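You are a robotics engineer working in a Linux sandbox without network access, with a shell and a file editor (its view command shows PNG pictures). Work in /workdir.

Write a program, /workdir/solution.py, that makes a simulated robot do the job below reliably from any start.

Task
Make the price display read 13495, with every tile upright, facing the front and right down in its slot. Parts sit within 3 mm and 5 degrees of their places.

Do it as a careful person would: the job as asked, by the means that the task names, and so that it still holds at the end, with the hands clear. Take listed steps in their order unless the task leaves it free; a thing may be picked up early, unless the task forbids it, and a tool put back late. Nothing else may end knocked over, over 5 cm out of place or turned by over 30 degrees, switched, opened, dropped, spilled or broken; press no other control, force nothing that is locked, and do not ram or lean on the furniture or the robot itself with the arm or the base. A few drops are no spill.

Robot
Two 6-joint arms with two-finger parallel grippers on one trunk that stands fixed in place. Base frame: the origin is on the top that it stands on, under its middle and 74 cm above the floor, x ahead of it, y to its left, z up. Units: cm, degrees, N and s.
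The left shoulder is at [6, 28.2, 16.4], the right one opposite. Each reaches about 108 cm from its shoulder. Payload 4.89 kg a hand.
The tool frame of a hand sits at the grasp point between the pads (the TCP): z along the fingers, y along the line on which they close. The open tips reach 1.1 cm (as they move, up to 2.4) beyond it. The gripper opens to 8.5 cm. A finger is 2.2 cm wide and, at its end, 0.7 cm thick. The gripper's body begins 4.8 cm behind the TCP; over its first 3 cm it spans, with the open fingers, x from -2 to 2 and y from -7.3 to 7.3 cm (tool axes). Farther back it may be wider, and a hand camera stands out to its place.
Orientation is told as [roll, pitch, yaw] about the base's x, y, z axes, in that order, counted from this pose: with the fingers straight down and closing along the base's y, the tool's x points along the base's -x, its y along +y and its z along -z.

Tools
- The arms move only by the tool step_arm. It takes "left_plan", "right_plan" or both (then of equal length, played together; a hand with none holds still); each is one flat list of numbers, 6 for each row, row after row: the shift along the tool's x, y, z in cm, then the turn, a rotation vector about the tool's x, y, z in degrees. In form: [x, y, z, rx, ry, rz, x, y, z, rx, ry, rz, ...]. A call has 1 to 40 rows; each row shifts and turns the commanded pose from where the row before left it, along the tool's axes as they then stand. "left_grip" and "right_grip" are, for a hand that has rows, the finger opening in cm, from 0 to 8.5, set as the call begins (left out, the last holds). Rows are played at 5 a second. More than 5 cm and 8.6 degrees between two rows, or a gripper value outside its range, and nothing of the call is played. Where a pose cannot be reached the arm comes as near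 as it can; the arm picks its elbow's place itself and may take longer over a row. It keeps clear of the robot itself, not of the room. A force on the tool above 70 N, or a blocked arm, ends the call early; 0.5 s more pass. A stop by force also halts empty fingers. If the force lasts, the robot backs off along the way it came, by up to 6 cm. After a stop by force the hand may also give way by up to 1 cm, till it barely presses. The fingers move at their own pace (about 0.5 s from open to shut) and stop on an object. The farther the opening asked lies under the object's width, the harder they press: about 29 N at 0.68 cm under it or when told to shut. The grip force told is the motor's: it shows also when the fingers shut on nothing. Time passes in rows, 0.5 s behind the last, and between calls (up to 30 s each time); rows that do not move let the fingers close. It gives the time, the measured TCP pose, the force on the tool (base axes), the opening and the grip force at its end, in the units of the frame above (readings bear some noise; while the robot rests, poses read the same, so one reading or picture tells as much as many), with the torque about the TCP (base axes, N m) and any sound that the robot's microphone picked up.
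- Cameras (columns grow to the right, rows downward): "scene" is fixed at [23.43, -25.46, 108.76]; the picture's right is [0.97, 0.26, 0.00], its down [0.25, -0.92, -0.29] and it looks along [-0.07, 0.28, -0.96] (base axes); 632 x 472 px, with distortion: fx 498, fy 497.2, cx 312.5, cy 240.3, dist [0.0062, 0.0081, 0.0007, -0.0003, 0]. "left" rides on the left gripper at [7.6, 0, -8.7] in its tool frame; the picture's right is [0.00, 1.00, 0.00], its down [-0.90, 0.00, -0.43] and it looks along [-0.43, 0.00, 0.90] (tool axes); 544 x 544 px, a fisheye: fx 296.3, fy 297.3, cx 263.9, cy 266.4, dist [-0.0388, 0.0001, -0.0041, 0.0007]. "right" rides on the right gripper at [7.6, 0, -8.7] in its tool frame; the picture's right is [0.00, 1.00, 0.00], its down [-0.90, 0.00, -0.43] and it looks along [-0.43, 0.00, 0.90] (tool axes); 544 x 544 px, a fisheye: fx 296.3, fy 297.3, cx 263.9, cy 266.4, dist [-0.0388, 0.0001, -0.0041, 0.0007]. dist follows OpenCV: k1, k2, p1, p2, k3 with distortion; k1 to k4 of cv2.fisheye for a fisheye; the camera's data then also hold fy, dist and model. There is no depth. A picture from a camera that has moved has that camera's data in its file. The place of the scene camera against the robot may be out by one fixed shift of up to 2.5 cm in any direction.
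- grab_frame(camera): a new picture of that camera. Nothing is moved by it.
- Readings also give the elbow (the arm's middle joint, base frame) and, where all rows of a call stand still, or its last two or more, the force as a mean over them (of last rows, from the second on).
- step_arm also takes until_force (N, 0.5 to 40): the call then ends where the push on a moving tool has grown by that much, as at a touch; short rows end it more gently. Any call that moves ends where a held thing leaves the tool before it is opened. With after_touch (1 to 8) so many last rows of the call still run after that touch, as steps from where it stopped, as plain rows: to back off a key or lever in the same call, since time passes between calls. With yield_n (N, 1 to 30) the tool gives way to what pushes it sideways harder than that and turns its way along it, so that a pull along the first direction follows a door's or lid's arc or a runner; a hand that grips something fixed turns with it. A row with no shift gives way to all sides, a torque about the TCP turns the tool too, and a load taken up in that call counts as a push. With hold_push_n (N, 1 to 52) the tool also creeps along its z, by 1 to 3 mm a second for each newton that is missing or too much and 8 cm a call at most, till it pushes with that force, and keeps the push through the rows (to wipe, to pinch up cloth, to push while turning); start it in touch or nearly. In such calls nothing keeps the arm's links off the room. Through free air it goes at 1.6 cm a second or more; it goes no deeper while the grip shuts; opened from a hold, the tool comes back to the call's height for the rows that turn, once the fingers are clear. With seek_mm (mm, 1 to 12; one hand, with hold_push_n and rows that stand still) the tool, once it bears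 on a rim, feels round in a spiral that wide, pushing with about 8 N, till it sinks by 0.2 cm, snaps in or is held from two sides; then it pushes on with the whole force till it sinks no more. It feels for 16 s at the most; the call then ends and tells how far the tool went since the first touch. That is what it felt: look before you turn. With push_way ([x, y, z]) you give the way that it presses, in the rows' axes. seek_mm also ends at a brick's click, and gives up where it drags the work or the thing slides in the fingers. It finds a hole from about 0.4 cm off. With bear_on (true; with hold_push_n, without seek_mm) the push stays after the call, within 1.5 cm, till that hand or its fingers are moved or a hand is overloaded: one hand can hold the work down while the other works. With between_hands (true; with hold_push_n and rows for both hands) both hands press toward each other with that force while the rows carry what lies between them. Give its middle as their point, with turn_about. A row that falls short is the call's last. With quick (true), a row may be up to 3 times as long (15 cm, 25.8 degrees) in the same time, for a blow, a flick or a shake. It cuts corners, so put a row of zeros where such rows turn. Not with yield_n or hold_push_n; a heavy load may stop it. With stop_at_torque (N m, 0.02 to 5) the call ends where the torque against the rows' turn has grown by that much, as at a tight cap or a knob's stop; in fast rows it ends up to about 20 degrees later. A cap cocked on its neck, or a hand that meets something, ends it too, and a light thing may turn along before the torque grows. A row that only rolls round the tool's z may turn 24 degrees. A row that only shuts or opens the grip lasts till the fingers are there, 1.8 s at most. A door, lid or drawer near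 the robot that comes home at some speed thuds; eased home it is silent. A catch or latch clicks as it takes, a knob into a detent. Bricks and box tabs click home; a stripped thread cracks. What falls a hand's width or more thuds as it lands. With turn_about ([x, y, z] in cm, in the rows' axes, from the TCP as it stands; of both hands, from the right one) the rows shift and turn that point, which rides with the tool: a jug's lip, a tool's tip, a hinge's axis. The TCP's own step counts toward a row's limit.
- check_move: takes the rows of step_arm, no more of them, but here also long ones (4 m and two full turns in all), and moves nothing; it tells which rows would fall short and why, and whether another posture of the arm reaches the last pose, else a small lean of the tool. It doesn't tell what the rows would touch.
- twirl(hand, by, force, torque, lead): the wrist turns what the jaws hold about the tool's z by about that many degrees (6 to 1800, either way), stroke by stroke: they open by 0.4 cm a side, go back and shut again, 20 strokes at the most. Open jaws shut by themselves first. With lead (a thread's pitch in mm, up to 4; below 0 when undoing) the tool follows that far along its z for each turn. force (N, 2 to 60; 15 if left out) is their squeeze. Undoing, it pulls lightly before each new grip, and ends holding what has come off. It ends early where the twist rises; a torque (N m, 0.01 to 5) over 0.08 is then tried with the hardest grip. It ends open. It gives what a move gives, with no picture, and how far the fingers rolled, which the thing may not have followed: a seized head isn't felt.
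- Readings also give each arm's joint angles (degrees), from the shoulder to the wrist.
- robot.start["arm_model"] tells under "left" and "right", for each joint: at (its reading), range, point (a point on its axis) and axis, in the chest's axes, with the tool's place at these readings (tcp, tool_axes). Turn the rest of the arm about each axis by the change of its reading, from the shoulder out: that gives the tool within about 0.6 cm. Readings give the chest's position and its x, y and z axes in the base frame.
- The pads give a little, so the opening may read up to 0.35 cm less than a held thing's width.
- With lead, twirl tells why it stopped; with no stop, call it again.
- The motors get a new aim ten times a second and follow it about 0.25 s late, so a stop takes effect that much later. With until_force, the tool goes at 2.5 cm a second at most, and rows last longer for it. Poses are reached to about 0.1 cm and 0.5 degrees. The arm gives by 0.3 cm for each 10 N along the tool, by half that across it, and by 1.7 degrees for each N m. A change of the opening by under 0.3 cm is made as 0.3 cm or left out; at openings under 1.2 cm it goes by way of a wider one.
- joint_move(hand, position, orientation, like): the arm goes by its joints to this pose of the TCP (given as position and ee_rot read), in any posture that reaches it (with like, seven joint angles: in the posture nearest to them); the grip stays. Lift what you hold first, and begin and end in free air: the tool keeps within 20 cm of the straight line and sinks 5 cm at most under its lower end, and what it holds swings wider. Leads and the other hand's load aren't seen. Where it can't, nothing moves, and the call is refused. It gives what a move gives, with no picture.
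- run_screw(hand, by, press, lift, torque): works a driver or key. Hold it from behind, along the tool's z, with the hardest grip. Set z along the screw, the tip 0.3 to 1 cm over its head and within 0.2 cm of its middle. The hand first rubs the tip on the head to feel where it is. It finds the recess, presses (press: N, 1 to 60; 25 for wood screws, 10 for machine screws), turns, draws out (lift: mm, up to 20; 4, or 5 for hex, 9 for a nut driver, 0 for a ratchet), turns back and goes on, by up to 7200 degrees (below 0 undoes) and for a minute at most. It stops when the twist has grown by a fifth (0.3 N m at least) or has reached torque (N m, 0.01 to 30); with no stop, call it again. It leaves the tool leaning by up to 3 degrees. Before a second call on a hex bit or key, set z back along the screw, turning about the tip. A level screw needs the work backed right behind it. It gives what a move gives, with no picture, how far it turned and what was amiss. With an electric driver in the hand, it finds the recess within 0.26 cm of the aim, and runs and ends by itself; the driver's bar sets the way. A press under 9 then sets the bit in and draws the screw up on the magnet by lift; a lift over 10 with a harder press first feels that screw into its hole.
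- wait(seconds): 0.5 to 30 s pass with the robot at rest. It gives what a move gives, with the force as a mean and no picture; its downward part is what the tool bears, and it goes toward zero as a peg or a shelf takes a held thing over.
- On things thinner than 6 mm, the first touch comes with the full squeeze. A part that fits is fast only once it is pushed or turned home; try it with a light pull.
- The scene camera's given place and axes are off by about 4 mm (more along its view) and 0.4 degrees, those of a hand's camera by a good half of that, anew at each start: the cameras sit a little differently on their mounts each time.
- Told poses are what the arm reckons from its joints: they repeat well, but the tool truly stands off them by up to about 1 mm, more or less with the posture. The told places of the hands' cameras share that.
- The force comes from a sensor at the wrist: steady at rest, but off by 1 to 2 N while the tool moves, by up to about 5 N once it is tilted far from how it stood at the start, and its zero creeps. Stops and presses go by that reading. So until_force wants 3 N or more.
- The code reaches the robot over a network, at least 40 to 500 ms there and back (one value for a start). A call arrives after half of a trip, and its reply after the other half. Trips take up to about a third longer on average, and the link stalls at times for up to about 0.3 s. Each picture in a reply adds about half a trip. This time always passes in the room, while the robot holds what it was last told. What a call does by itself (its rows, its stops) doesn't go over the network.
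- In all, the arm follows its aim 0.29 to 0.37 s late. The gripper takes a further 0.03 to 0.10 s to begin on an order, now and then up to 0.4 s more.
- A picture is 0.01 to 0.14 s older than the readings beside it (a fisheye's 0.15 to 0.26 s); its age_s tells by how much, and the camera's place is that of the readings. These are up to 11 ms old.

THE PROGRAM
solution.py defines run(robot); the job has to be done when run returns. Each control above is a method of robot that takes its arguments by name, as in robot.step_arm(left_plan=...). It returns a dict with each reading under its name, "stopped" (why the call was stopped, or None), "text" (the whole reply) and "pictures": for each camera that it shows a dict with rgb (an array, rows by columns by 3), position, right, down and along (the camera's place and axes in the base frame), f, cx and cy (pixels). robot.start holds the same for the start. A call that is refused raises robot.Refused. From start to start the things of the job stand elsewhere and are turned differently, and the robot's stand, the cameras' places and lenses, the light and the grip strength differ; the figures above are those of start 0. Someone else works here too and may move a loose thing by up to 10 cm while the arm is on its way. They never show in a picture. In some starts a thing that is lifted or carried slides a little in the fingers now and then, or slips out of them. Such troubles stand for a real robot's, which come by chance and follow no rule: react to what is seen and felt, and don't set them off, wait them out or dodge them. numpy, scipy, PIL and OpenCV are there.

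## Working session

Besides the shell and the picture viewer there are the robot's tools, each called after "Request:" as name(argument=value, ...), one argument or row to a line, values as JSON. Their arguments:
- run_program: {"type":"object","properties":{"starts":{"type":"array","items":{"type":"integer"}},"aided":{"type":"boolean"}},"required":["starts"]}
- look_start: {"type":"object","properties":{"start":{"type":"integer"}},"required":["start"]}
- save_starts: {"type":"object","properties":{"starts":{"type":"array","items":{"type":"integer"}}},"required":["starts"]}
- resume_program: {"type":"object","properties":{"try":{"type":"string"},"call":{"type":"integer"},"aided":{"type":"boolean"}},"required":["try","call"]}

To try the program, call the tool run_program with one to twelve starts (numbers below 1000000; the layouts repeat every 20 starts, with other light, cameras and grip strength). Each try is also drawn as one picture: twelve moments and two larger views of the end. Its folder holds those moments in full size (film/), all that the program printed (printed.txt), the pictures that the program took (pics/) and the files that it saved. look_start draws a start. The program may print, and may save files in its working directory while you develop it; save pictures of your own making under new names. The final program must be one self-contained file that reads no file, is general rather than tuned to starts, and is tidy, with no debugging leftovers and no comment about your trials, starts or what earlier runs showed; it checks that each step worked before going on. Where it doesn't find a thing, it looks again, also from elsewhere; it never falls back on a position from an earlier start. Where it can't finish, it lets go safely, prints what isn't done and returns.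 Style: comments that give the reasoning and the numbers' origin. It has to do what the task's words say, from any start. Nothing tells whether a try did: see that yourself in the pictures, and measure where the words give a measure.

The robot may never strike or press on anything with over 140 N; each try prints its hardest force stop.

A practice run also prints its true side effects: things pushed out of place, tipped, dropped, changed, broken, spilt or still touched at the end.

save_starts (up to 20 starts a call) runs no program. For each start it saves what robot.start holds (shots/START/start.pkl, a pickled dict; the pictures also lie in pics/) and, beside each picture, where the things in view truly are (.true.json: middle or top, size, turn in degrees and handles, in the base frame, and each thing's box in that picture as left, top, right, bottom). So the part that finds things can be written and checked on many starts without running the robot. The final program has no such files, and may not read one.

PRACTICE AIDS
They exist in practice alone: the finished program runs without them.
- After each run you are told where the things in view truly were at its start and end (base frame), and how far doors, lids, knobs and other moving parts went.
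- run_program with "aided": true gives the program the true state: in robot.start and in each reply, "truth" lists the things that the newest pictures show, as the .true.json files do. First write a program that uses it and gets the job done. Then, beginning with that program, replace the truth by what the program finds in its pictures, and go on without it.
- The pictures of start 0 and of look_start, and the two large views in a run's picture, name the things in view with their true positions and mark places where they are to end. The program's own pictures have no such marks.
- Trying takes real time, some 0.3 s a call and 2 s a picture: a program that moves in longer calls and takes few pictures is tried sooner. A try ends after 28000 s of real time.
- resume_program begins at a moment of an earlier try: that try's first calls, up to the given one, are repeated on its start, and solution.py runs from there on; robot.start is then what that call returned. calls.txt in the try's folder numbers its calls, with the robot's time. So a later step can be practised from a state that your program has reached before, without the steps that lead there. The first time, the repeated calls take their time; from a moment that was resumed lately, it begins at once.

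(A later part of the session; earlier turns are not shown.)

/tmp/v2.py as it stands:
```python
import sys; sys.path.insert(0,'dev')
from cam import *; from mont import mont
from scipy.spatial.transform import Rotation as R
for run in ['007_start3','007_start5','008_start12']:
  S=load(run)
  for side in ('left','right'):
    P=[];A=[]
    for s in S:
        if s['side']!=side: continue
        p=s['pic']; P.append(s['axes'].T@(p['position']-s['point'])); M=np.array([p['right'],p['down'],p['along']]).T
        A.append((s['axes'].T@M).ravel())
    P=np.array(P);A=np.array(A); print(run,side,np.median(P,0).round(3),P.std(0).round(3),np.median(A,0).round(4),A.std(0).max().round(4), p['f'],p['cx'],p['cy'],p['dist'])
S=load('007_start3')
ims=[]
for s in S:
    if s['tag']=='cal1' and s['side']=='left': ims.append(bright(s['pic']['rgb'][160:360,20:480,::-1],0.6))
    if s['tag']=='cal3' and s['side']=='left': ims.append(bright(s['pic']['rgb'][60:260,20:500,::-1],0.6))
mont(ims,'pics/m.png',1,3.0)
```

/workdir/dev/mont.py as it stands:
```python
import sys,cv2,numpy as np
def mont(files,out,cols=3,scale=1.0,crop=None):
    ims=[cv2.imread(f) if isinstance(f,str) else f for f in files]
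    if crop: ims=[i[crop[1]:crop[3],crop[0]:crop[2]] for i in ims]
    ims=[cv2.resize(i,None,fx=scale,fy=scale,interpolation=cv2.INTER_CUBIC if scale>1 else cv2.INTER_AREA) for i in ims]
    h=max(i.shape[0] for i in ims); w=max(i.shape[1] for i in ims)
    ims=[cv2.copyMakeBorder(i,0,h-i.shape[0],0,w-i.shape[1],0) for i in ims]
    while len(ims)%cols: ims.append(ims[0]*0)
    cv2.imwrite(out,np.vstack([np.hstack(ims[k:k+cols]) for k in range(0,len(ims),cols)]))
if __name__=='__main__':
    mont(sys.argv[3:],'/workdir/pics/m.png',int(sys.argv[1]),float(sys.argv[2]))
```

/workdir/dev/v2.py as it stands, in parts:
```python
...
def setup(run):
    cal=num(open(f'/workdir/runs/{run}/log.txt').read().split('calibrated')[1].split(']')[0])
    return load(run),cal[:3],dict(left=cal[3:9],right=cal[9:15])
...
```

```bash
cd /workdir; python dev/rsum.py 023; for s in 62 64 67; do echo "== $s"; grep -n -v "^read tile\|^fitted\|view_spot\| park " runs/023_start$s/log.txt | grep -n "SETBACK\|heights\|BLOCKED\|lowered\|NOT IN\|found\|pressed\|refit\|seek" | cut -c1-150 | cut -d: -f2- | head -90; done
```

```text
62 Done. cal min 0.0 | ok !SHAKE sight [-2.3  3.1  1.5]@52! NOTIN B ok PRESS ok !SHAKE after [-3.5  1.2  0.8]@127! NOTIN ok !SHAKE read [ 4.6 -3.4  0.1]@149! F21(N z3.0 tilt89 roll81) !fingers had no room beside t@499! F21(N z5.6 tilt90 roll90) P0.4 !fingers did not close on the@827! !tile 9 is not to be seen@1330! ok F52(N z1.1 tilt83 roll7) P5.7 DRAG !fingers had no room beside t@1757! F4(N z0.2 tilt90 roll0) P5.7 pass ok
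63 Done. cal min 0.04 | ok ok PRESS !SHAKE after [-1.8 -1.1  5.7]@85! NOTIN ok !SHAKE read [ 2.6 -5.9  4.2]@107! ok !SHAKE sight [ 1.6  2.2 -9.5]@148! NOTIN ok
64 Done. cal min 0.07 | !SHAKE read [-1.1 -1.4  7.5]@21! ok ok !SHAKE after [3.6 2.9 9.3]@84! NOTIN ok !SHAKE sight [-0.3 -3.8 -3.3]@117! B B B B B B B B B B B B B B NOTIN B B B B B B B B B B B B B ok !tile 9 is not to be seen@653! !tile 9 is not to be seen@1022! !tile 9 is not to be seen@1416! B ok MISS@1455 PRESS F70(N z1.1 tilt86 roll12) P5.7 pass ok
65 Done. cal min 0.03 | ok !SHAKE after [-3.  -4.6  1.2]@55! NOTIN B ok !SHAKE sight [3.  6.2 1.5]@98! NOTIN ok !SHAKE read [2.6 0.4 0.9]@120! ok PRESS ok
66 Done. cal min 0.03 | !SHAKE read [-4.   6.  -9.5]@21! ok ok !SHAKE after [ 2.9 -2.5  4.4]@86! NOTIN ok PRESS !SHAKE sight [4.2 0.3 5.4]@126! s@130 B ok ok
67 Not done: the digits [5] cal min 0.06 | B s@41 ok !SHAKE sight [0.8 4.6 7.3]@74! NOTIN s@95 ok PRESS !SHAKE after [ 3.2 -4.4  5.1]@138! NOTIN s@151 F4(5 z4.2 tilt90 roll90) !fingers had no room beside t@162! F4(5 z4.2 tilt90 roll90) !fingers had no room beside t@172! F4(5 z4.2 tilt88 roll90) !fingers had no room beside t@184! F4(5 z4.3 tilt88 roll90) !fingers had no room beside t@195! F4(5 z4.3 tilt88 roll90) !fingers had no room beside t@206! F4(5 z4.3 tilt88 roll90) !fingers had no room beside t@218! F4(5 z4.3 tilt88 roll90) !fingers had no room beside t@230! F4(5 z4.2 tilt90 roll90) !fingers had no room beside t@241! F4(5 z4.3 tilt89 roll90) !fingers had no room beside t@253! F4(5 z4.3 tilt88 roll90) !fingers had no room beside t@264! F4(5 z4.3 tilt88 roll90) !fingers had no room beside t@276!
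== 62
9:seek 0.63 [20.   5.5 92. ]
10:refit [ 0.36 -2.09  1.63] [20.31  4.91 93.63] share 0.8
20:refit [ 0.   -0.06  0.03] [20.31  4.85 93.66] share 0.86
23:refit [-0.03  0.11  0.35] [20.28  4.95 94.01] share 0.77
24:heights {}
34:refit [ 0.08 -0.1  -0.41] [20.36  4.85 93.59] share 0.77
37:refit [-0.01 -0.01 -0.04] [20.35  4.84 93.56] share 0.8
42:lowered
44:refit [-0.05  0.08  0.28] [20.3   4.92 93.84] share 0.79
45:heights {0: -0.04}
53:SETBACK SHAKE sight [-2.3  3.1  1.5]
56:refit [0. 0. 0.] [17.97  8.03 95.38] share 0.0
58:NOT IN
61:seek 0.62 [20.  5. 94.]
62:refit [ 0.18  1.42 -0.33] [20.28  4.93 93.67] share 0.86
66:refit [ 0.06 -0.18 -0.12] [20.34  4.75 93.55] share 0.76
69:refit [ 0.    0.03 -0.02] [20.34  4.77 93.53] share 0.85
71:BLOCKED
76:refit [-0.01  0.02  0.08] [20.33  4.79 93.6 ] share 0.82
79:refit [ 0.01 -0.02 -0.02] [20.34  4.77 93.58] share 0.88
84:lowered
86:refit [-0.06  0.12  0.25] [20.29  4.89 93.83] share 0.82
87:heights {0: -0.06, 1: -0.04}
92:pressed
94:refit [ 0.04 -0.01  0.05] [20.32  4.88 93.87] share 0.8
95:heights {0: -0.06, 1: -0.04}
106:refit [-0.04 -0.05 -0.2 ] [20.29  4.83 93.67] share 0.79
109:refit [-0.    0.03 -0.05] [20.28  4.86 93.62] share 0.84
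114:lowered
116:refit [ 0.02 -0.05  0.07] [20.31  4.81 93.69] share 0.82
117:heights {0: -0.07, 1: -0.05, 2: -0.0}
127:refit [-0.02  0.04 -0.11] [20.29  4.85 93.58] share 0.75
128:SETBACK SHAKE after [-3.5  1.2  0.8]
131:refit [ 0.03  0.   -0.9 ] [16.82  6.01 93.48] share 0.14
133:NOT IN
136:seek 0.39 [21.  5. 94.]
137:refit [-0.75  1.33 -0.43] [20.35  4.84 93.57] share 0.85
141:refit [-0.03  0.03  0.07] [20.32  4.87 93.64] share 0.79
144:refit [-0.02 -0.01 -0.03] [20.3   4.86 93.61] share 0.87
149:lowered
150:SETBACK SHAKE read [ 4.6 -3.4  0.1]
152:refit [ 0.21  0.33 -0.29] [25.15  1.77 93.45] share 0.09
156:seek 0.48 [21.   5.5 94. ]
157:refit [-0.75 -0.56 -0.32] [20.25  4.94 93.68] share 0.88
159:refit [ 0.1  -0.03  0.1 ] [20.35  4.91 93.78] share 0.82
160:heights {0: -0.06, 1: -0.04, 2: 0.01}
499:found None [[0.99, 0.07, -0.13], [0.13, 0.0, 0.99], [0.07, -1.0, -0.01], [21.68, -1.25, 3.03]]
500:SETBACK the fingers had no room beside tile 9
502:refit [-0.07 -0.06 -0.05] [20.29  4.85 93.73] share 0.74
503:heights {0: -0.07, 1: -0.04, 2: -0.0}
821:found None [[-1.0, 0.0, 0.01], [0.01, -0.0, 1.0], [0.0, 1.0, 0.0], [31.9, -6.36, 5.62]]
828:SETBACK the fingers did not close on the tile
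830:refit [-0.02 -0.03 -0.02] [20.27  4.83 93.71] share 0.79
831:heights {0: -0.06, 1: -0.04, 2: 0.01}
1331:SETBACK tile 9 is not to be seen
1333:refit [0.04 0.03 0.06] [20.31  4.86 93.77] share 0.78
1334:heights {0: -0.06, 1: -0.04, 2: 0.0}
1345:refit [ 0.01 -0.05 -0.06] [20.32  4.81 93.71] share 0.68
1348:refit [-0.    0.01 -0.08] [20.32  4.82 93.63] share 0.74
1353:lowered
1355:refit [-0.04  0.05  0.17] [20.28  4.87 93.81] share 0.81
1356:heights {0: -0.06, 1: -0.04, 2: 0.01, 4: -0.02}
1749:found None [[0.17, 0.02, -0.98], [-0.69, -0.72, -0.13], [-0.71, 0.7, -0.11], [11.99, 12.1, 1.11]]
1758:SETBACK the fingers had no room beside tile 9
1760:refit [ 0.07 -0.03  0.09] [20.35  4.84 93.89] share 0.85
1761:heights {0: -0.06, 1: -0.04, 2: 0.01, 4: -0.03}
1771:found None [[0.0, -0.0, -1.0], [0.7, 0.72, -0.0], [0.72, -0.7, -0.0], [9.18, 11.36, 0.2]]
1801:refit [-0.02 -0.09 -0.32] [20.33  4.75 93.57] share 0.68
1804:refit [-0.02  0.04  0.01] [20.31  4.79 93.58] share 0.81
1809:lowered
1811:refit [0.   0.04 0.14] [20.31  4.83 93.72] share 0.79
1812:heights {0: -0.07, 1: -0.04, 2: 0.03, 3: 0.01, 4: -0.02}
== 64
9:seek 0.72 [17. 13. 94.]
10:refit [ 0.1  -1.37  0.9 ] [16.99 13.12 94.9 ] share 0.89
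20:refit [-0.03 -0.03 -0.04] [16.96 13.1  94.85] share 0.88
22:SETBACK SHAKE read [-1.1 -1.4  7.5]
26:seek 0.62 [17.  13.5 94. ]
27:refit [-0.15  1.08  0.86] [16.95 13.08 94.86] share 0.76
29:refit [-0.06 -0.06 -0.07] [16.89 13.02 94.79] share 0.78
30:heights {}
41:refit [0.02 0.13 0.11] [16.91 13.15 94.9 ] share 0.75
44:refit [ 0.02 -0.04 -0.01] [16.93 13.11 94.89] share 0.81
49:lowered
51:refit [ 0.02  0.02 -0.04] [16.95 13.13 94.86] share 0.79
52:heights {0: -0.01}
63:refit [ 0.03 -0.26 -0.12] [16.97 12.87 94.73] share 0.7
66:refit [ 0.01 -0.09  0.01] [16.98 12.78 94.75] share 0.78
71:lowered
73:refit [-0.09  0.22  0.05] [16.89 13.   94.8 ] share 0.77
74:heights {0: -0.04, 1: -0.04}
84:refit [ 0.11 -0.1  -0.02] [17.   12.9  94.78] share 0.72
85:SETBACK SHAKE after [3.6 2.9 9.3]
88:refit [-0.23  0.85  0.09] [ 20.34  16.63 104.19] share 0.07
90:NOT IN
93:seek 0.46 [17.5 13.5 96. ]
94:refit [-0.51 -0.46 -0.94] [16.99 13.04 95.06] share 0.82
98:refit [-0.01 -0.03 -0.3 ] [16.98 13.   94.76] share 0.79
101:refit [ 0.01 -0.11  0.03] [16.99 12.89 94.79] share 0.84
106:lowered
108:refit [-0.11  0.1   0.03] [16.88 12.99 94.82] share 0.78
109:heights {0: -0.03, 1: -0.03, 2: -0.01}
118:SETBACK SHAKE sight [-0.3 -3.8 -3.3]
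121:refit [0.72 0.2  3.16] [17.25  9.36 94.69] share 0.64
124:BLOCKED
129:refit [0.02 0.05 0.22] [17.27  9.41 94.9 ] share 0.7
132:refit [-0.01  0.05 -0.  ] [17.26  9.46 94.9 ] share 0.77
134:BLOCKED
138:refit [-0.    0.05 -0.02] [17.26  9.5  94.88] share 0.75
140:BLOCKED
144:refit [0.   0.03 0.02] [17.27  9.53 94.9 ] share 0.75
146:BLOCKED
150:refit [-0.    0.05 -0.02] [17.26  9.58 94.87] share 0.75
152:BLOCKED
156:refit [-0.02  0.02  0.01] [17.25  9.6  94.89] share 0.77
158:BLOCKED
162:refit [ 0.    0.03 -0.  ] [17.25  9.63 94.89] share 0.76
164:BLOCKED
168:refit [0.01 0.06 0.02] [17.26  9.68 94.91] share 0.74
170:BLOCKED
174:refit [-0.01  0.09 -0.03] [17.25  9.77 94.88] share 0.76
176:BLOCKED
180:refit [-0.03  0.08  0.01] [17.22  9.85 94.89] share 0.74
182:BLOCKED
186:refit [0.02 0.09 0.02] [17.24  9.94 94.91] share 0.74
188:BLOCKED
192:refit [-0.03  0.09 -0.04] [17.21 10.03 94.87] share 0.74
194:BLOCKED
198:refit [-0.02  0.09 -0.  ] [17.19 10.12 94.86] share 0.77
200:BLOCKED
204:refit [0.01 0.09 0.02] [17.2  10.22 94.88] share 0.75
206:BLOCKED
210:NOT IN
213:seek 0.43 [17.5 13.5 98. ]
214:refit [-0.52 -0.38 -3.23] [16.98 13.12 94.77] share 0.88
218:refit [0.01 0.   0.09] [16.99 13.12 94.86] share 0.71
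221:refit [-0.02 -0.05 -0.  ] [16.97 13.08 94.86] share 0.84
223:BLOCKED
228:refit [0.02 0.02 0.03] [16.99 13.1  94.89] share 0.73
231:refit [-0.02 -0.04 -0.04] [16.96 13.06 94.85] share 0.84
233:BLOCKED
237:refit [-0.01  0.02  0.03] [16.96 13.08 94.88] share 0.84
239:BLOCKED
243:refit [ 0.03 -0.   -0.  ] [16.99 13.08 94.88] share 0.84
245:BLOCKED
249:refit [-0.02  0.01  0.01] [16.97 13.09 94.88] share 0.83
251:BLOCKED
255:refit [-0.01 -0.01  0.  ] [16.96 13.08 94.88] share 0.85
257:BLOCKED
261:refit [ 0.03 -0.01  0.  ] [16.99 13.07 94.89] share 0.83
263:BLOCKED
267:refit [-0.01  0.01  0.  ] [16.98 13.08 94.89] share 0.85
269:BLOCKED
273:refit [-0.01 -0.01  0.01] [16.97 13.07 94.89] share 0.82
275:BLOCKED
279:refit [ 0.    0.01 -0.  ] [16.97 13.08 94.89] share 0.84
281:BLOCKED
285:refit [-0.01  0.02  0.  ] [16.96 13.1  94.89] share 0.82
287:BLOCKED
291:refit [ 0.01 -0.07 -0.05] [16.98 13.03 94.85] share 0.85
293:BLOCKED
297:refit [-0.01  0.07  0.03] [16.96 13.11 94.87] share 0.84
299:BLOCKED
== 67
9:seek 0.65 [24.   2.5 76. ]
10:refit [-0.18 -0.63 -0.67] [23.82  1.87 75.33] share 0.84
20:refit [-0.04  0.01  0.06] [23.79  1.88 75.39] share 0.9
23:refit [0.02 0.04 0.13] [23.81  1.92 75.52] share 0.78
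24:heights {}
34:refit [ 0.01  0.   -0.17] [23.82  1.92 75.35] share 0.71
37:refit [-0.04 -0.06  0.04] [23.78  1.86 75.4 ] share 0.84
39:BLOCKED
42:SETBACK the tile slipped out of the fingers
44:refit [0.03 0.08 0.18] [23.81  1.95 75.57] share 0.75
45:heights {0: -0.02}
55:refit [ 0.02 -0.02 -0.22] [23.83  1.93 75.36] share 0.73
58:refit [-0.01 -0.01 -0.01] [23.81  1.92 75.34] share 0.82
63:lowered
65:refit [-0.    0.02  0.25] [23.81  1.94 75.59] share 0.8
66:heights {0: -0.03, 1: -0.07}
75:SETBACK SHAKE sight [0.8 4.6 7.3]
78:refit [-0.05 -0.04 -0.54] [24.57  6.52 82.35] share 0.06
80:NOT IN
83:seek 0.49 [24.  2. 78.]
84:refit [ 0.1   1.23 -2.77] [23.78  1.76 75.23] share 0.73
88:refit [-0.03  0.02  0.28] [23.76  1.78 75.5 ] share 0.84
91:refit [ 0.01  0.02 -0.09] [23.77  1.8  75.41] share 0.87
96:SETBACK the tile slipped out of the fingers
98:refit [-0.1  -0.03 -0.1 ] [23.67  1.77 75.31] share 0.76
99:heights {0: -0.01, 1: -0.04, 2: 0.02}
109:refit [0.12 0.05 0.03] [23.79  1.82 75.34] share 0.7
112:refit [-0.02  0.01  0.04] [23.76  1.83 75.39] share 0.85
117:lowered
119:refit [-0.08 -0.08 -0.1 ] [23.68  1.75 75.29] share 0.77
120:heights {0: -0.01, 1: -0.05, 2: 0.03, 3: -0.03}
125:pressed
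127:refit [0.03 0.06 0.04] [23.71  1.8  75.33] share 0.78
128:heights {0: -0.03, 1: -0.06, 2: 0.01, 3: -0.04}
138:refit [0.01 0.02 0.01] [23.72  1.83 75.34] share 0.76
139:SETBACK SHAKE after [ 3.2 -4.4  5.1]
142:refit [-0.07  0.01 -0.18] [26.86 -2.56 80.28] share 0.13
144:NOT IN
147:seek 0.32 [24.5  2.  74. ]
148:refit [-0.7  -0.24  1.11] [23.8   1.76 75.11] share 0.81
152:SETBACK the tile slipped out of the fingers
154:refit [-0.14  0.04  0.15] [23.66  1.79 75.26] share 0.7
155:heights {0: -0.02, 1: -0.05, 2: 0.01, 3: -0.03}
162:found 5 [[0.94, -0.34, 0.0], [0.0, 0.0, 1.0], [-0.34, -0.94, 0.0], [25.56, 2.9, 4.25]]
163:SETBACK the fingers had no room beside tile 5
165:refit [-0.01 -0.04  0.03] [23.65  1.75 75.29] share 0.71
166:heights {0: -0.02, 1: -0.04, 2: 0.01, 3: -0.02}
172:found 5 [[0.94, -0.34, 0.0], [0.0, 0.0, 1.0], [-0.34, -0.94, 0.0], [25.63, 2.95, 4.25]]
173:SETBACK the fingers had no room beside tile 5
175:refit [ 0.05 -0.01  0.04] [23.7   1.74 75.34] share 0.72
176:heights {0: -0.01, 1: -0.05, 2: 0.0, 3: -0.03}
184:found 5 [[0.94, -0.32, 0.05], [-0.04, 0.04, 1.0], [-0.33, -0.95, 0.02], [25.46, 3.05, 4.25]]
185:SETBACK the fingers had no room beside tile 5
187:refit [ 0.04  0.01 -0.03] [23.74  1.75 75.31] share 0.73
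188:heights {0: -0.02, 1: -0.06, 2: -0.0, 3: -0.04}
195:found 5 [[0.94, -0.33, 0.05], [-0.04, 0.03, 1.0], [-0.33, -0.95, 0.02], [25.48, 3.08, 4.31]]
196:SETBACK the fingers had no room beside tile 5
198:refit [-0.02  0.05  0.03] [23.72  1.8  75.34] share 0.73
199:heights {0: -0.01, 1: -0.05, 2: 0.02, 3: -0.03}
206:found 5 [[0.94, -0.33, 0.05], [-0.04, 0.03, 1.0], [-0.33, -0.95, 0.02], [25.46, 3.09, 4.28]]
207:SETBACK the fingers had no room beside tile 5
209:refit [-0.01 -0.08  0.  ] [23.71  1.72 75.34] share 0.74
210:heights {0: -0.01, 1: -0.05, 2: 0.01, 3: -0.04}
218:found 5 [[0.95, -0.32, 0.05], [-0.04, 0.04, 1.0], [-0.32, -0.95, 0.02], [25.49, 3.06, 4.33]]
219:SETBACK the fingers had no room beside tile 5
221:refit [-0.01  0.01 -0.02] [23.69  1.73 75.32] share 0.75
222:heights {0: -0.03, 1: -0.06, 2: 0.0, 3: -0.04}
230:found 5 [[0.94, -0.32, 0.05], [-0.04, 0.03, 1.0], [-0.33, -0.95, 0.02], [25.51, 3.07, 4.28]]
231:SETBACK the fingers had no room beside tile 5
233:refit [ 0.03  0.01 -0.02] [23.72  1.74 75.3 ] share 0.73
234:heights {0: -0.03, 1: -0.07, 2: -0.0, 3: -0.04}
241:found 5 [[0.94, -0.34, 0.0], [0.0, 0.0, 1.0], [-0.34, -0.94, 0.0], [25.63, 2.96, 4.25]]
242:SETBACK the fingers had no room beside tile 5
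244:refit [-0.07 -0.01  0.04] [23.66  1.73 75.34] share 0.73
245:heights {0: -0.01, 1: -0.05, 2: 0.02, 3: -0.03}
253:found 5 [[0.94, -0.33, 0.05], [-0.04, 0.03, 1.0], [-0.33, -0.94, 0.01], [25.51, 3.04, 4.35]]
254:SETBACK the fingers had no room beside tile 5
256:refit [ 0.    0.   -0.11] [23.66  1.74 75.23] share 0.75
257:heights {0: -0.0, 1: -0.05, 2: 0.03, 3: -0.03}
264:found 5 [[0.95, -0.32, 0.05], [-0.04, 0.03, 1.0], [-0.32, -0.95, 0.02], [25.47, 3.06, 4.28]]
265:SETBACK the fingers had no room beside tile 5
267:refit [0.03 0.03 0.04] [23.69  1.76 75.27] share 0.72
268:heights {0: -0.02, 1: -0.06, 2: 0.01, 3: -0.04}
276:found 5 [[0.94, -0.32, 0.05], [-0.04, 0.04, 1.0], [-0.32, -0.95, 0.02], [25.49, 3.09, 4.27]]
277:SETBACK the fingers had no room beside tile 5
279:refit [ 0.05 -0.01 -0.01] [23.74  1.76 75.26] share 0.72
280:heights {0: -0.03, 1: -0.08, 2: 0.01, 3: -0.04}
```

View /workdir/runs/023_start67/film.png

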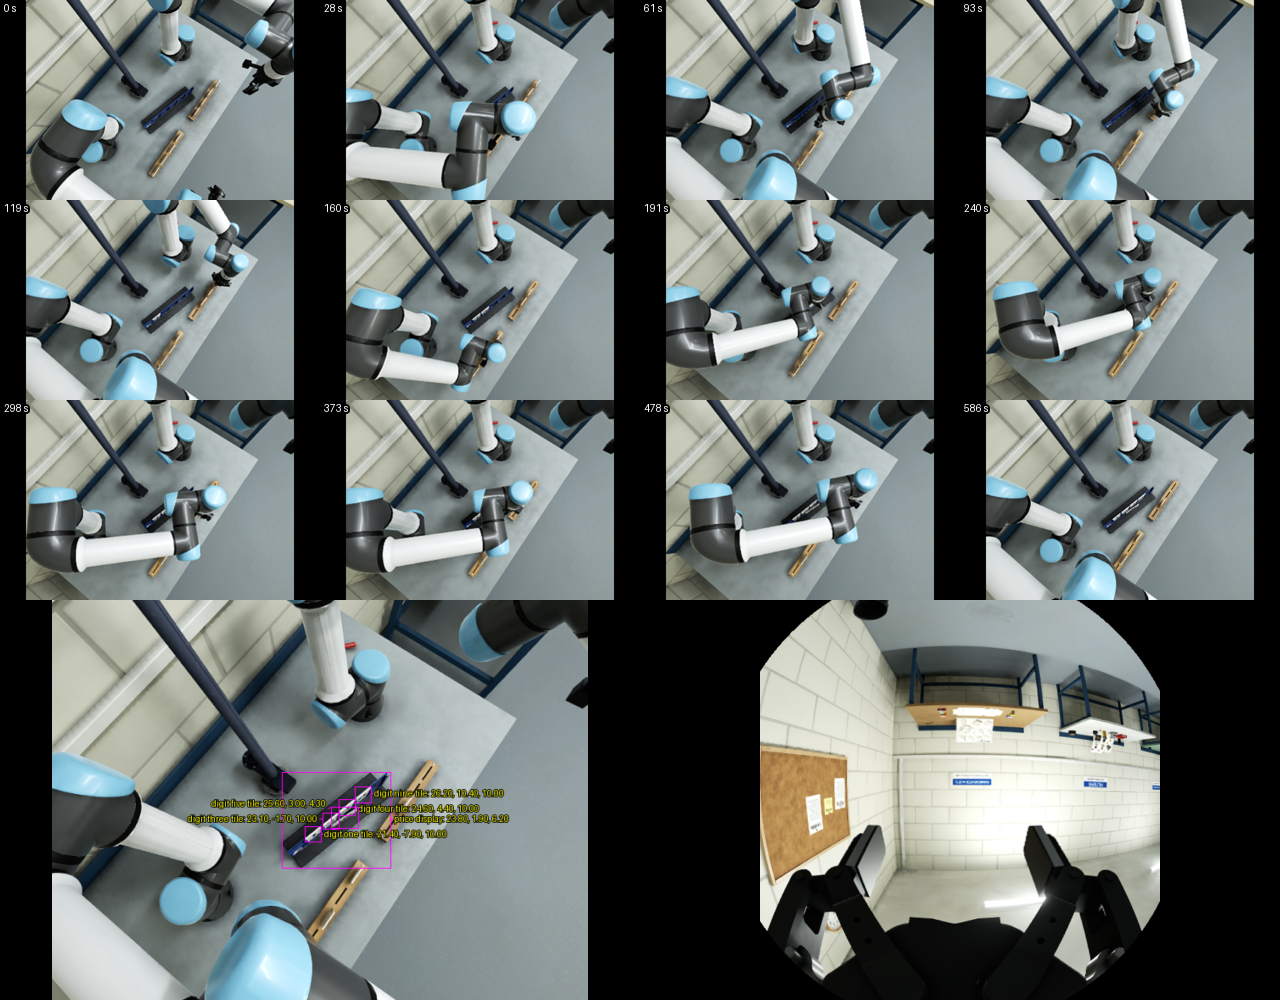

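```bash
cd /workdir; sed -n 117,150p runs/023_start62/log.txt | cut -c1-200; echo; sed -n '109,135p;205,235p;296,312p' runs/023_start64/log.txt | cut -c1-200; cat dev/v2.py; cat dev/t_look.py
```

```text
heights {0: -0.07, 1: -0.05, 2: -0.0}
=== plan 3 right (0, 0)
move right take_from_rack [ 43.21 -22.12  20.    90.     0.     0.  ] -> [ 43.27 -22.11  20.03] [0.0, 0.0, 90.2] F [-0.7, 0.2, 0.1] op 3.0 t 261.4   
inspect 9 0.96 [ 34.15 -22.19   5.81] [-0.8  2.  -0.3]
move right take_from_rack [ 34.   -22.19  16.    89.68   0.     0.  ] -> [ 34.05 -22.19  15.99] [-0.1, 0.0, 89.7] F [-0.1, 0.4, 0.1] op 3.0 t 262.9   
move right take_from_rack [ 34.   -22.19   9.91  89.68   0.     0.  ] -> [ 34.05 -22.17   9.93] [0.1, 0.0, 89.8] F [-0.4, 0.3, 0.6] op 3.0 t 266.1   
move right close_on [ 34.   -22.19   9.91  89.68   0.     0.  ] -> [ 34.04 -22.17   9.94] [0.1, 0.0, 89.8] F [-0.8, 0.2, 0.5] op 0.4 t 267.9   
move right take_from_rack [ 34.   -22.19  12.41  89.68   0.     0.  ] -> [ 34.01 -22.18  12.41] [0.1, 0.0, 89.8] F [-0.3, 0.0, 0.0] op 0.4 t 269.2   
move right sight_foot [22.72 13.95 27.13 93.69  0.    0.  ] -> [22.72 13.96 27.16] [-0.2, 0.3, 93.6] F [-0.2, -0.2, -0.1] op 0.4 t 274.0   
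drop -0.0
refit [-0.02  0.04 -0.11] [20.29  4.85 93.58] share 0.75
SETBACK SHAKE after [-3.5  1.2  0.8]
move right insert [16.31 14.97 25.63 94.39  0.    0.  ] -> [16.3  14.95 25.69] [0.1, -0.2, 94.6] F [-0.5, 0.4, 0.4] op 0.4 t 276.0   
move right insert [16.31 14.97 22.73 94.39  0.    0.  ] -> [16.32 14.94 22.7 ] [0.1, -0.2, 94.6] F [0.2, -0.2, 0.5] op 0.4 t 278.3   
refit [ 0.03  0.   -0.9 ] [16.82  6.01 93.48] share 0.14
move right insert [16.31 14.97 27.13 94.39  0.    0.  ] -> [16.34 14.98 27.11] [0.1, -0.2, 94.6] F [-0.1, 0.2, -0.4] op 0.4 t 279.9   
NOT IN
move right find_display [34. -8. 42. 90.  0.  0.] -> [33.88 -8.07 42.09] [-0.3, 0.3, 90.0] F [-0.2, 0.4, 0.0] op 0.4 t 282.9   
move right find_display [ 52. -14.  32. 168. -25.   0.] -> [ 52.   -14.03  31.96] [0.1, -25.1, 167.7] F [0.3, 1.1, 0.3] op 0.4 t 286.4   
seek 0.39 [21.  5. 94.]
refit [-0.75  1.33 -0.43] [20.35  4.84 93.57] share 0.85
move right bring [22.79 13.97 27.13 93.57  0.    0.  ] -> [22.77 14.03 27.25] [-0.1, -0.1, 93.6] F [0.4, 0.1, 0.2] op 0.4 t 291.3   
move right sight_foot [22.79 13.97 27.13 93.57  0.    0.  ] -> [22.79 14.01 27.11] [-0.1, -0.1, 93.7] F [0.1, 0.5, 0.0] op 0.4 t 292.8   
drop 2.7
refit [-0.03  0.03  0.07] [20.32  4.87 93.64] share 0.79
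move right insert [19.95 13.83 28.33 93.64  0.    0.  ] -> [19.94 13.8  28.39] [-0.1, -0.1, 93.7] F [0.1, 0.1, 0.2] op 0.4 t 294.4   
move right insert [19.95 13.83 25.43 93.64  0.    0.  ] -> [19.97 13.8  25.46] [-0.1, -0.1, 93.7] F [-0.3, 0.2, 0.8] op 0.4 t 296.8   
refit [-0.02 -0.01 -0.03] [20.3   4.86 93.61] share 0.87
move right insert [19.94 13.83 22.83 93.61  0.    0.  ] -> [19.93 13.81 22.9 ] [-0.1, -0.1, 93.7] F [-0.2, 0.2, 0.4] op 0.4 t 300.6   
move right insert [19.94 13.83 15.05 93.61  0.    0.  ] -> [19.92 13.81 21.81] [-0.1, -0.1, 93.7] F [-0.2, 0.4, 0.8] op 0.4 t 302.3 stopped in row 5 (right hand): the force  
move right let_go [19.94 13.83 21.8  93.61  0.    0.  ] -> [19.92 13.8  21.81] [-0.1, -0.1, 93.7] F [-0.3, 0.3, 0.6] op 2.01 t 303.8   
move right let_go [19.94 13.83 22.   93.61  0.    0.  ] -> [19.93 13.83 22.01] [-0.1, -0.1, 93.7] F [-0.3, -0.1, 0.5] op 2.01 t 304.8   
lowered
SETBACK SHAKE read [ 4.6 -3.4  0.1]

heights {0: -0.03, 1: -0.03, 2: -0.01}
move right park [ 56.  -24.5  70.    0.  -70.    0. ] -> [ 55.96 -24.42  70.01] [-0.2, -70.0, 0.2] F [-0.5, 0.1, 2.1] op 1.98 t 259.6   
=== plan 3 left (0, -15)
move left take_from_rack [ 43.08 -17.23  20.    90.   -15.     0.  ] -> [ 42.97 -17.15  19.85] [0.1, -15.1, 89.7] F [-1.0, 1.2, -0.5] op 3.01 t 265.6   
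inspect 9 0.96 [ 34.14 -17.19   5.81] [ 0.2  2.2 -0.4]
move left take_from_rack [ 33.98 -17.71  16.    89.58 -15.     0.  ] -> [ 33.93 -17.68  15.92] [0.0, -15.2, 89.6] F [-0.2, 0.7, -0.4] op 3.01 t 267.4   
move left take_from_rack [ 33.98 -17.71  10.11  89.58 -15.     0.  ] -> [ 33.96 -17.64  10.07] [0.1, -15.1, 89.6] F [-1.2, 0.9, 0.1] op 3.01 t 270.7   
move left close_on [ 33.98 -17.71  10.11  89.58 -15.     0.  ] -> [ 33.97 -17.64  10.08] [0.0, -15.1, 89.7] F [0.0, 0.9, 0.3] op 0.38 t 272.6   
move left take_from_rack [ 33.98 -17.71  12.61  89.58 -15.     0.  ] -> [ 33.95 -17.61  12.53] [0.1, -15.1, 89.6] F [-1.2, 0.6, -1.1] op 0.38 t 274.0   
SETBACK SHAKE sight [-0.3 -3.8 -3.3]
move left sight_foot [ 19.32  17.07  27.27  91.53 -15.     0.  ] -> [19.35 17.18 27.26] [0.1, -15.2, 91.6] F [-0.7, 0.1, -0.4] op 0.38 t 278.9   
drop 0.15
refit [0.72 0.2  3.16] [17.25  9.36 94.69] share 0.64
move left insert [ 16.75  17.86  25.92  94.69 -15.     0.  ] -> [16.78 17.89 25.94] [0.3, -15.1, 94.5] F [-0.6, 0.3, 0.2] op 0.38 t 280.8   
move left insert [ 16.75  17.86  23.02  94.69 -15.     0.  ] -> [16.8  17.93 24.24] [-0.2, -15.1, 94.6] F [-0.9, 0.6, 1.2] op 0.38 t 282.7 stopped in row 6 (left hand): the force   
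BLOCKED
move left insert [ 16.75  17.86  24.24  94.69 -15.     0.  ] -> [16.8  17.93 24.25] [-0.2, -15.1, 94.6] F [-0.7, 0.3, 0.4] op 0.38 t 284.2   
move left insert [ 16.75  17.86  25.44  94.69 -15.     0.  ] -> [16.66 17.82 25.4 ] [-0.2, -15.1, 94.6] F [-0.8, 0.3, -1.0] op 0.38 t 285.3   
move left sight_foot [ 19.54  18.09  29.85  94.69 -15.     0.  ] -> [19.56 18.12 29.84] [0.2, -15.0, 94.5] F [-1.1, 0.9, -0.9] op 0.38 t 287.1   
drop -2.45
refit [0.02 0.05 0.22] [17.27  9.41 94.9 ] share 0.7
move left insert [ 16.83  16.81  28.35  94.9  -15.     0.  ] -> [16.9 16.8 28.4] [0.2, -15.0, 95.0] F [-0.4, 0.3, -0.2] op 0.38 t 289.0   
move left insert [ 16.83  16.81  25.45  94.9  -15.     0.  ] -> [16.81 16.78 25.4 ] [0.2, -15.0, 95.0] F [-0.8, 0.5, 0.1] op 0.38 t 291.4   
refit [-0.01  0.05 -0.  ] [17.26  9.46 94.9 ] share 0.77
move left insert [ 16.83  16.86  22.85  94.9  -15.     0.  ] -> [16.86 16.87 24.27] [0.2, -15.0, 95.0] F [-0.5, 0.4, 0.6] op 0.38 t 294.5 stopped in row 9 (left hand): the force   
BLOCKED
move left insert [ 16.83  16.86  24.27  94.9  -15.     0.  ] -> [16.85 16.87 24.27] [0.2, -15.0, 95.0] F [-0.8, 0.6, 0.3] op 0.38 t 296.0   
move left insert [ 16.71  18.32  22.89  94.88 -15.     0.  ] -> [16.75 18.36 24.27] [-0.2, -14.9, 95.1] F [-0.4, 1.0, 0.4] op 0.38 t 380.0 stopped in row 9 (left hand): the force   
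BLOCKED
move left insert [ 16.71  18.32  24.27  94.88 -15.     0.  ] -> [16.74 18.36 24.28] [-0.2, -14.9, 95.1] F [-0.7, 0.8, 0.4] op 0.38 t 381.4   
move left insert [ 16.71  18.32  25.47  94.88 -15.     0.  ] -> [16.67 18.33 25.47] [-0.2, -14.9, 95.1] F [-0.5, 0.9, -0.7] op 0.38 t 382.5   
move left insert [ 16.71  18.32  29.88  94.88 -15.     0.  ] -> [16.68 18.34 29.85] [0.2, -15.3, 95.0] F [-0.9, 0.4, -1.0] op 0.38 t 384.0   
NOT IN
move left find_display [ 34.   8.  42. -90.   0.   0.] -> [33.95  7.89 42.02] [0.0, -0.1, -90.1] F [-0.5, -0.2, -0.6] op 0.38 t 390.1   
move left find_display [  52.   14.   32. -168.  -25.    0.] -> [52.09 14.   31.99] [0.0, -25.0, -168.0] F [0.5, -1.2, -1.1] op 0.38 t 393.9   
seek 0.43 [17.5 13.5 98. ]
refit [-0.52 -0.38 -3.23] [16.98 13.12 94.77] share 0.88
move left bring [ 19.4   20.17  29.88  94.77 -15.     0.  ] -> [19.35 20.17 29.83] [-0.1, -15.1, 94.7] F [0.1, 1.1, -0.5] op 0.38 t 403.8   
move left sight_foot [ 19.4   20.17  29.88  94.77 -15.     0.  ] -> [19.45 20.17 29.89] [-0.2, -15.1, 94.6] F [-0.4, 0.9, -1.0] op 0.38 t 405.5   
drop -0.0
refit [0.01 0.   0.09] [16.99 13.12 94.86] share 0.71
move left insert [ 16.56  20.53  28.38  94.86 -15.     0.  ] -> [16.53 20.54 28.34] [0.0, -14.7, 95.1] F [-0.3, 0.9, -0.2] op 0.38 t 407.4   
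move left insert [ 16.56  20.53  25.48  94.86 -15.     0.  ] -> [16.57 20.55 25.45] [0.0, -14.7, 95.1] F [-0.3, 0.7, -0.2] op 0.38 t 409.8   
refit [-0.02 -0.05 -0.  ] [16.97 13.08 94.86] share 0.84
move left insert [ 16.54  20.48  22.88  94.86 -15.     0.  ] -> [16.59 20.48 24.23] [0.0, -14.7, 95.1] F [-0.9, 0.7, 0.8] op 0.38 t 412.9 stopped in row 9 (left hand): the force   
BLOCKED
move left insert [ 16.54  20.48  24.24  94.86 -15.     0.  ] -> [16.59 20.49 24.23] [0.0, -14.7, 95.1] F [-0.8, 0.6, 0.8] op 0.38 t 414.3   
move left insert [ 16.54  20.48  25.44  94.86 -15.     0.  ] -> [16.5  20.49 25.42] [-0.1, -15.2, 94.6] F [-0.5, 0.9, -1.3] op 0.38 t 415.4   
move left sight_foot [ 19.38  20.11  29.82  94.86 -15.     0.  ] -> [19.4  20.07 29.85] [0.2, -15.0, 95.0] F [-0.9, 1.0, -0.9] op 0.38 t 417.3   
drop 0.07
refit [0.02 0.02 0.03] [16.99 13.1  94.89] share 0.73
move left insert [ 16.55  20.54  28.32  94.89 -15.     0.  ] -> [16.55 20.53 28.32] [0.3, -15.0, 95.0] F [-0.3, 0.4, -0.1] op 0.38 t 419.2   
move left insert [ 16.55  20.54  25.42  94.89 -15.     0.  ] -> [16.53 20.53 25.42] [-0.3, -14.9, 94.6] F [-0.6, 0.5, -0.3] op 0.38 t 421.6   
refit [-0.02 -0.04 -0.04] [16.96 13.06 94.85] share 0.84
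move left insert [ 16.53  20.51  22.82  94.85 -15.     0.  ] -> [16.56 20.48 24.26] [-0.3, -14.9, 94.6] F [-0.3, 0.7, 0.3] op 0.38 t 424.5 stopped in row 9 (left hand): the force   
BLOCKED
move left insert [ 16.53  20.51  24.26  94.85 -15.     0.  ] -> [16.56 20.48 24.26] [-0.3, -14.9, 94.6] F [-0.5, 0.7, 0.4] op 0.38 t 426.0   
move left insert [ 16.53  20.51  25.46  94.85 -15.     0.  ] -> [16.52 20.52 25.46] [0.1, -15.3, 94.9] F [-0.3, 0.8, -1.3] op 0.38 t 427.1   
move left insert [ 16.6   19.78  25.45  94.85 -15.     0.  ] -> [16.59 19.76 25.44] [-0.2, -14.9, 94.9] F [-0.8, 1.5, -0.6] op 0.38 t 499.7   
refit [-0.01  0.07  0.03] [16.96 13.11 94.87] share 0.84
move left insert [ 16.59  19.85  22.85  94.87 -15.     0.  ] -> [16.62 19.87 24.25] [-0.2, -14.8, 94.9] F [-0.4, 1.0, 1.0] op 0.38 t 502.6 stopped in row 9 (left hand): the force   
BLOCKED
move left insert [ 16.59  19.85  24.25  94.87 -15.     0.  ] -> [16.63 19.87 24.25] [-0.2, -14.8, 94.9] F [-0.3, 0.6, 0.3] op 0.38 t 504.1   
move left insert [ 16.59  19.85  25.45  94.87 -15.     0.  ] -> [16.55 19.87 25.44] [0.3, -15.4, 94.7] F [-0.4, 0.8, -1.1] op 0.38 t 505.2   
move left insert [ 16.47  21.25  25.44  94.87 -15.     0.  ] -> [16.43 21.22 25.4 ] [0.1, -15.2, 94.8] F [-0.9, 0.3, -0.6] op 0.38 t 507.1   
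refit [ 0.01 -0.03  0.02] [16.97 13.08 94.89] share 0.85
move left insert [ 16.48  21.22  22.84  94.89 -15.     0.  ] -> [16.5  21.23 22.76] [0.1, -15.2, 94.8] F [-0.4, 1.2, -0.4] op 0.38 t 511.3   
move left insert [ 16.48  21.22  15.25  94.89 -15.     0.  ] -> [16.52 21.21 21.64] [0.1, -15.1, 94.8] F [-0.3, 1.1, 0.7] op 0.38 t 513.0 stopped in row 5 (left hand): the force   
move left let_go [ 16.48  21.22  21.65  94.89 -15.     0.  ] -> [16.52 21.22 21.63] [0.1, -15.1, 94.8] F [-0.8, 1.3, 0.0] op 1.98 t 514.8   
move left let_go [ 16.48  21.22  22.    94.89 -15.     0.  ] -> [16.42 21.23 21.98] [0.1, -15.1, 94.8] F [0.0, 1.0, -0.7] op 1.98 t 515.8   
lowered
move left face_display [  36.9    14.78   24.   -165.11  -40.      0.  ] -> [36.9  14.77 24.02] [0.1, -39.9, -165.3] F [1.3, -1.4, -0.6] op 1.98 t 528.0   
refit [0.01 0.01 0.04] [16.98 13.09 94.93] share 0.76
heights {0: -0.02, 1: -0.01, 2: 0.02}
move left view_spot [ 30.96  29.21  28.   -90.     0.     0.  ] -> [30.95 29.14 27.97] [0.1, 0.0, -90.0] F [-0.1, -0.4, -0.1] op 8.51 t 534.6   
import sys; sys.path.insert(0,'/workdir/dev')
import numpy as np, cv2, pickle, time, re
np.set_printoptions(suppress=True,linewidth=170,precision=3)
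from cam import load,label,bright,grid
from mont import mont
for f in ('f1_motion','f2_vision','f3_job'): exec(open(f'/workdir/dev/{f}.py').read())
def view(s): return View(s['side'],s['pic'],s['point'],s['axes'],s['opening'])
num=lambda t:np.array([float(v) for v in re.findall(r'-?\d+\.?\d*(?:e[-+]\d+)?',t)])
def setup(run):
    cal=num(open(f'/workdir/runs/{run}/log.txt').read().split('calibrated')[1].split(']')[0])
    return load(run),cal[:3],dict(left=cal[3:9],right=cal[9:15])
def draw(im,v,mount,c,A,col):
    P=np.array([c+A@(HALF_TILE*[0,a,b]) for a,b in ((1,1),(-1,1),(-1,-1),(1,-1),(1,1))])
    P=np.concatenate([np.linspace(a,b,6) for a,b in zip(P,P[1:])])
    cv2.polylines(im,[(v.pixels(P,mount)*16).astype(np.int32)],False,col,1,cv2.LINE_AA,4)
def crop(s,M,p,r=90,k=2,im=None):
    v=view(s); x,y=v.pixels(np.array(p,float),M[v.side]).astype(int).clip(r,544-r)
    im=np.ascontiguousarray(s['pic']['rgb'][...,::-1]) if im is None else im
    return cv2.resize(im[y-r:y+r,x-r:x+r],None,fx=k,fy=k,interpolation=cv2.INTER_CUBIC)
from v2 import *
S,D,M=setup('020_start53'); idx=[i for i,s in enumerate(S) if s['tag']=='lost']; print(len(idx),D)
t=[t for s in S[idx[5]:] for t in s['truth'] if 'three' in t['name']][0]; print(t); p=t['centre']
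mont([crop(S[i],M,p,r=80,k=2) for i in idx[4:12]+idx[-4:]],4) if 0 else cv2.imwrite('../pics/m.png',np.vstack([np.hstack([crop(S[i],M,p,r=80,k=2) for i in sel]) for sel in (idx[4:8],idx[8:12],idx[-4:])]))
```

```bash
cd /workdir/dev; cat > t_look.py <<'EOF'
from v2 import *
S,D,M=setup('023_start62')
idx=[i for i,s in enumerate(S) if s['tag'] in('front','hover')]
for i in idx: print(i,S[i]['tag'],S[i]['side'],S[i]['point'],S[i]['opening'])
sel=[i for i in range(len(S)) if S[i]['side']=='right' and abs(S[i]['opening']-0.4)<0.1 and S[i]['point'][1]>-15][:0]
k=[i for i in idx if abs(S[i]['point'][1]-13.95)<0.2 and S[i]['tag']=='front'][0]
sel=list(range(k,k+6)); print(sel,[S[i]['tag'] for i in sel])
ims=[cv2.resize(np.ascontiguousarray(S[i]['pic']['rgb'][130:420,190:340,::-1]),None,fx=1.6,fy=1.6,interpolation=cv2.INTER_CUBIC) for i in sel]
cv2.imwrite('../pics/m.png',np.hstack(ims))
EOF
python t_look.py; cd ..; grep -h -B3 "^lowered" runs/01[05-9]*/log.txt runs/02*/log.txt | grep " insert " | sed 's/.*insert \[\([^]]*\)\] -> \[\([^]]*\)\].*/\1 \2/' | awk '{d=$9-$3; printf "%.1f\n", d}' | sort -n | uniq -c; grep -h "^drop" runs/01[05-9]*/log.txt runs/02*/log.txt | awk '{printf "%.1f\n", int($2*2.5+(($2>0)?0.5:-0.5))/2.5}' | sort -n | uniq -c
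```

```text
      1 -0.2
     29 -0.1
     24 -0.0
     51 0.0
     70 0.1
      5 0.2
      1 0.3
      1 0.5
      1 0.6
      1 0.7
      2 1.2
      1 1.3
      1 1.4
      1 1.5
      1 1.6
      1 1.8
      1 4.2
      1 4.8
      1 6.4
      1 6.5
      1 6.8
      1 7.2
      1 -2.4
      2 -1.2
      4 -0.8
     47 -0.4
    102 -0.0
     60 0.0
     47 0.4
      8 0.8
      3 1.2
      4 1.6
      2 2.0
      5 2.4
      2 2.8
      1 3.2
      1 3.6Traceback (most recent call last):
  File "/workdir/dev/t_look.py", line 2, in <module>
    S,D,M=setup('023_start62')
          ~~~~~^^^^^^^^^^^^^^^
  File "/workdir/dev/v2.py", line 10, in setup
    cal=num(open(f'/workdir/runs/{run}/log.txt').read().split('calibrated')[1].split(']')[0])
            ~~~~~~~~~~~~~~~~~~~~~~~~~~~~~~~~~~~~~~~~~~~~~~~~~~~~~~~~~~~~~~~^^^
IndexError: list index out of range
```

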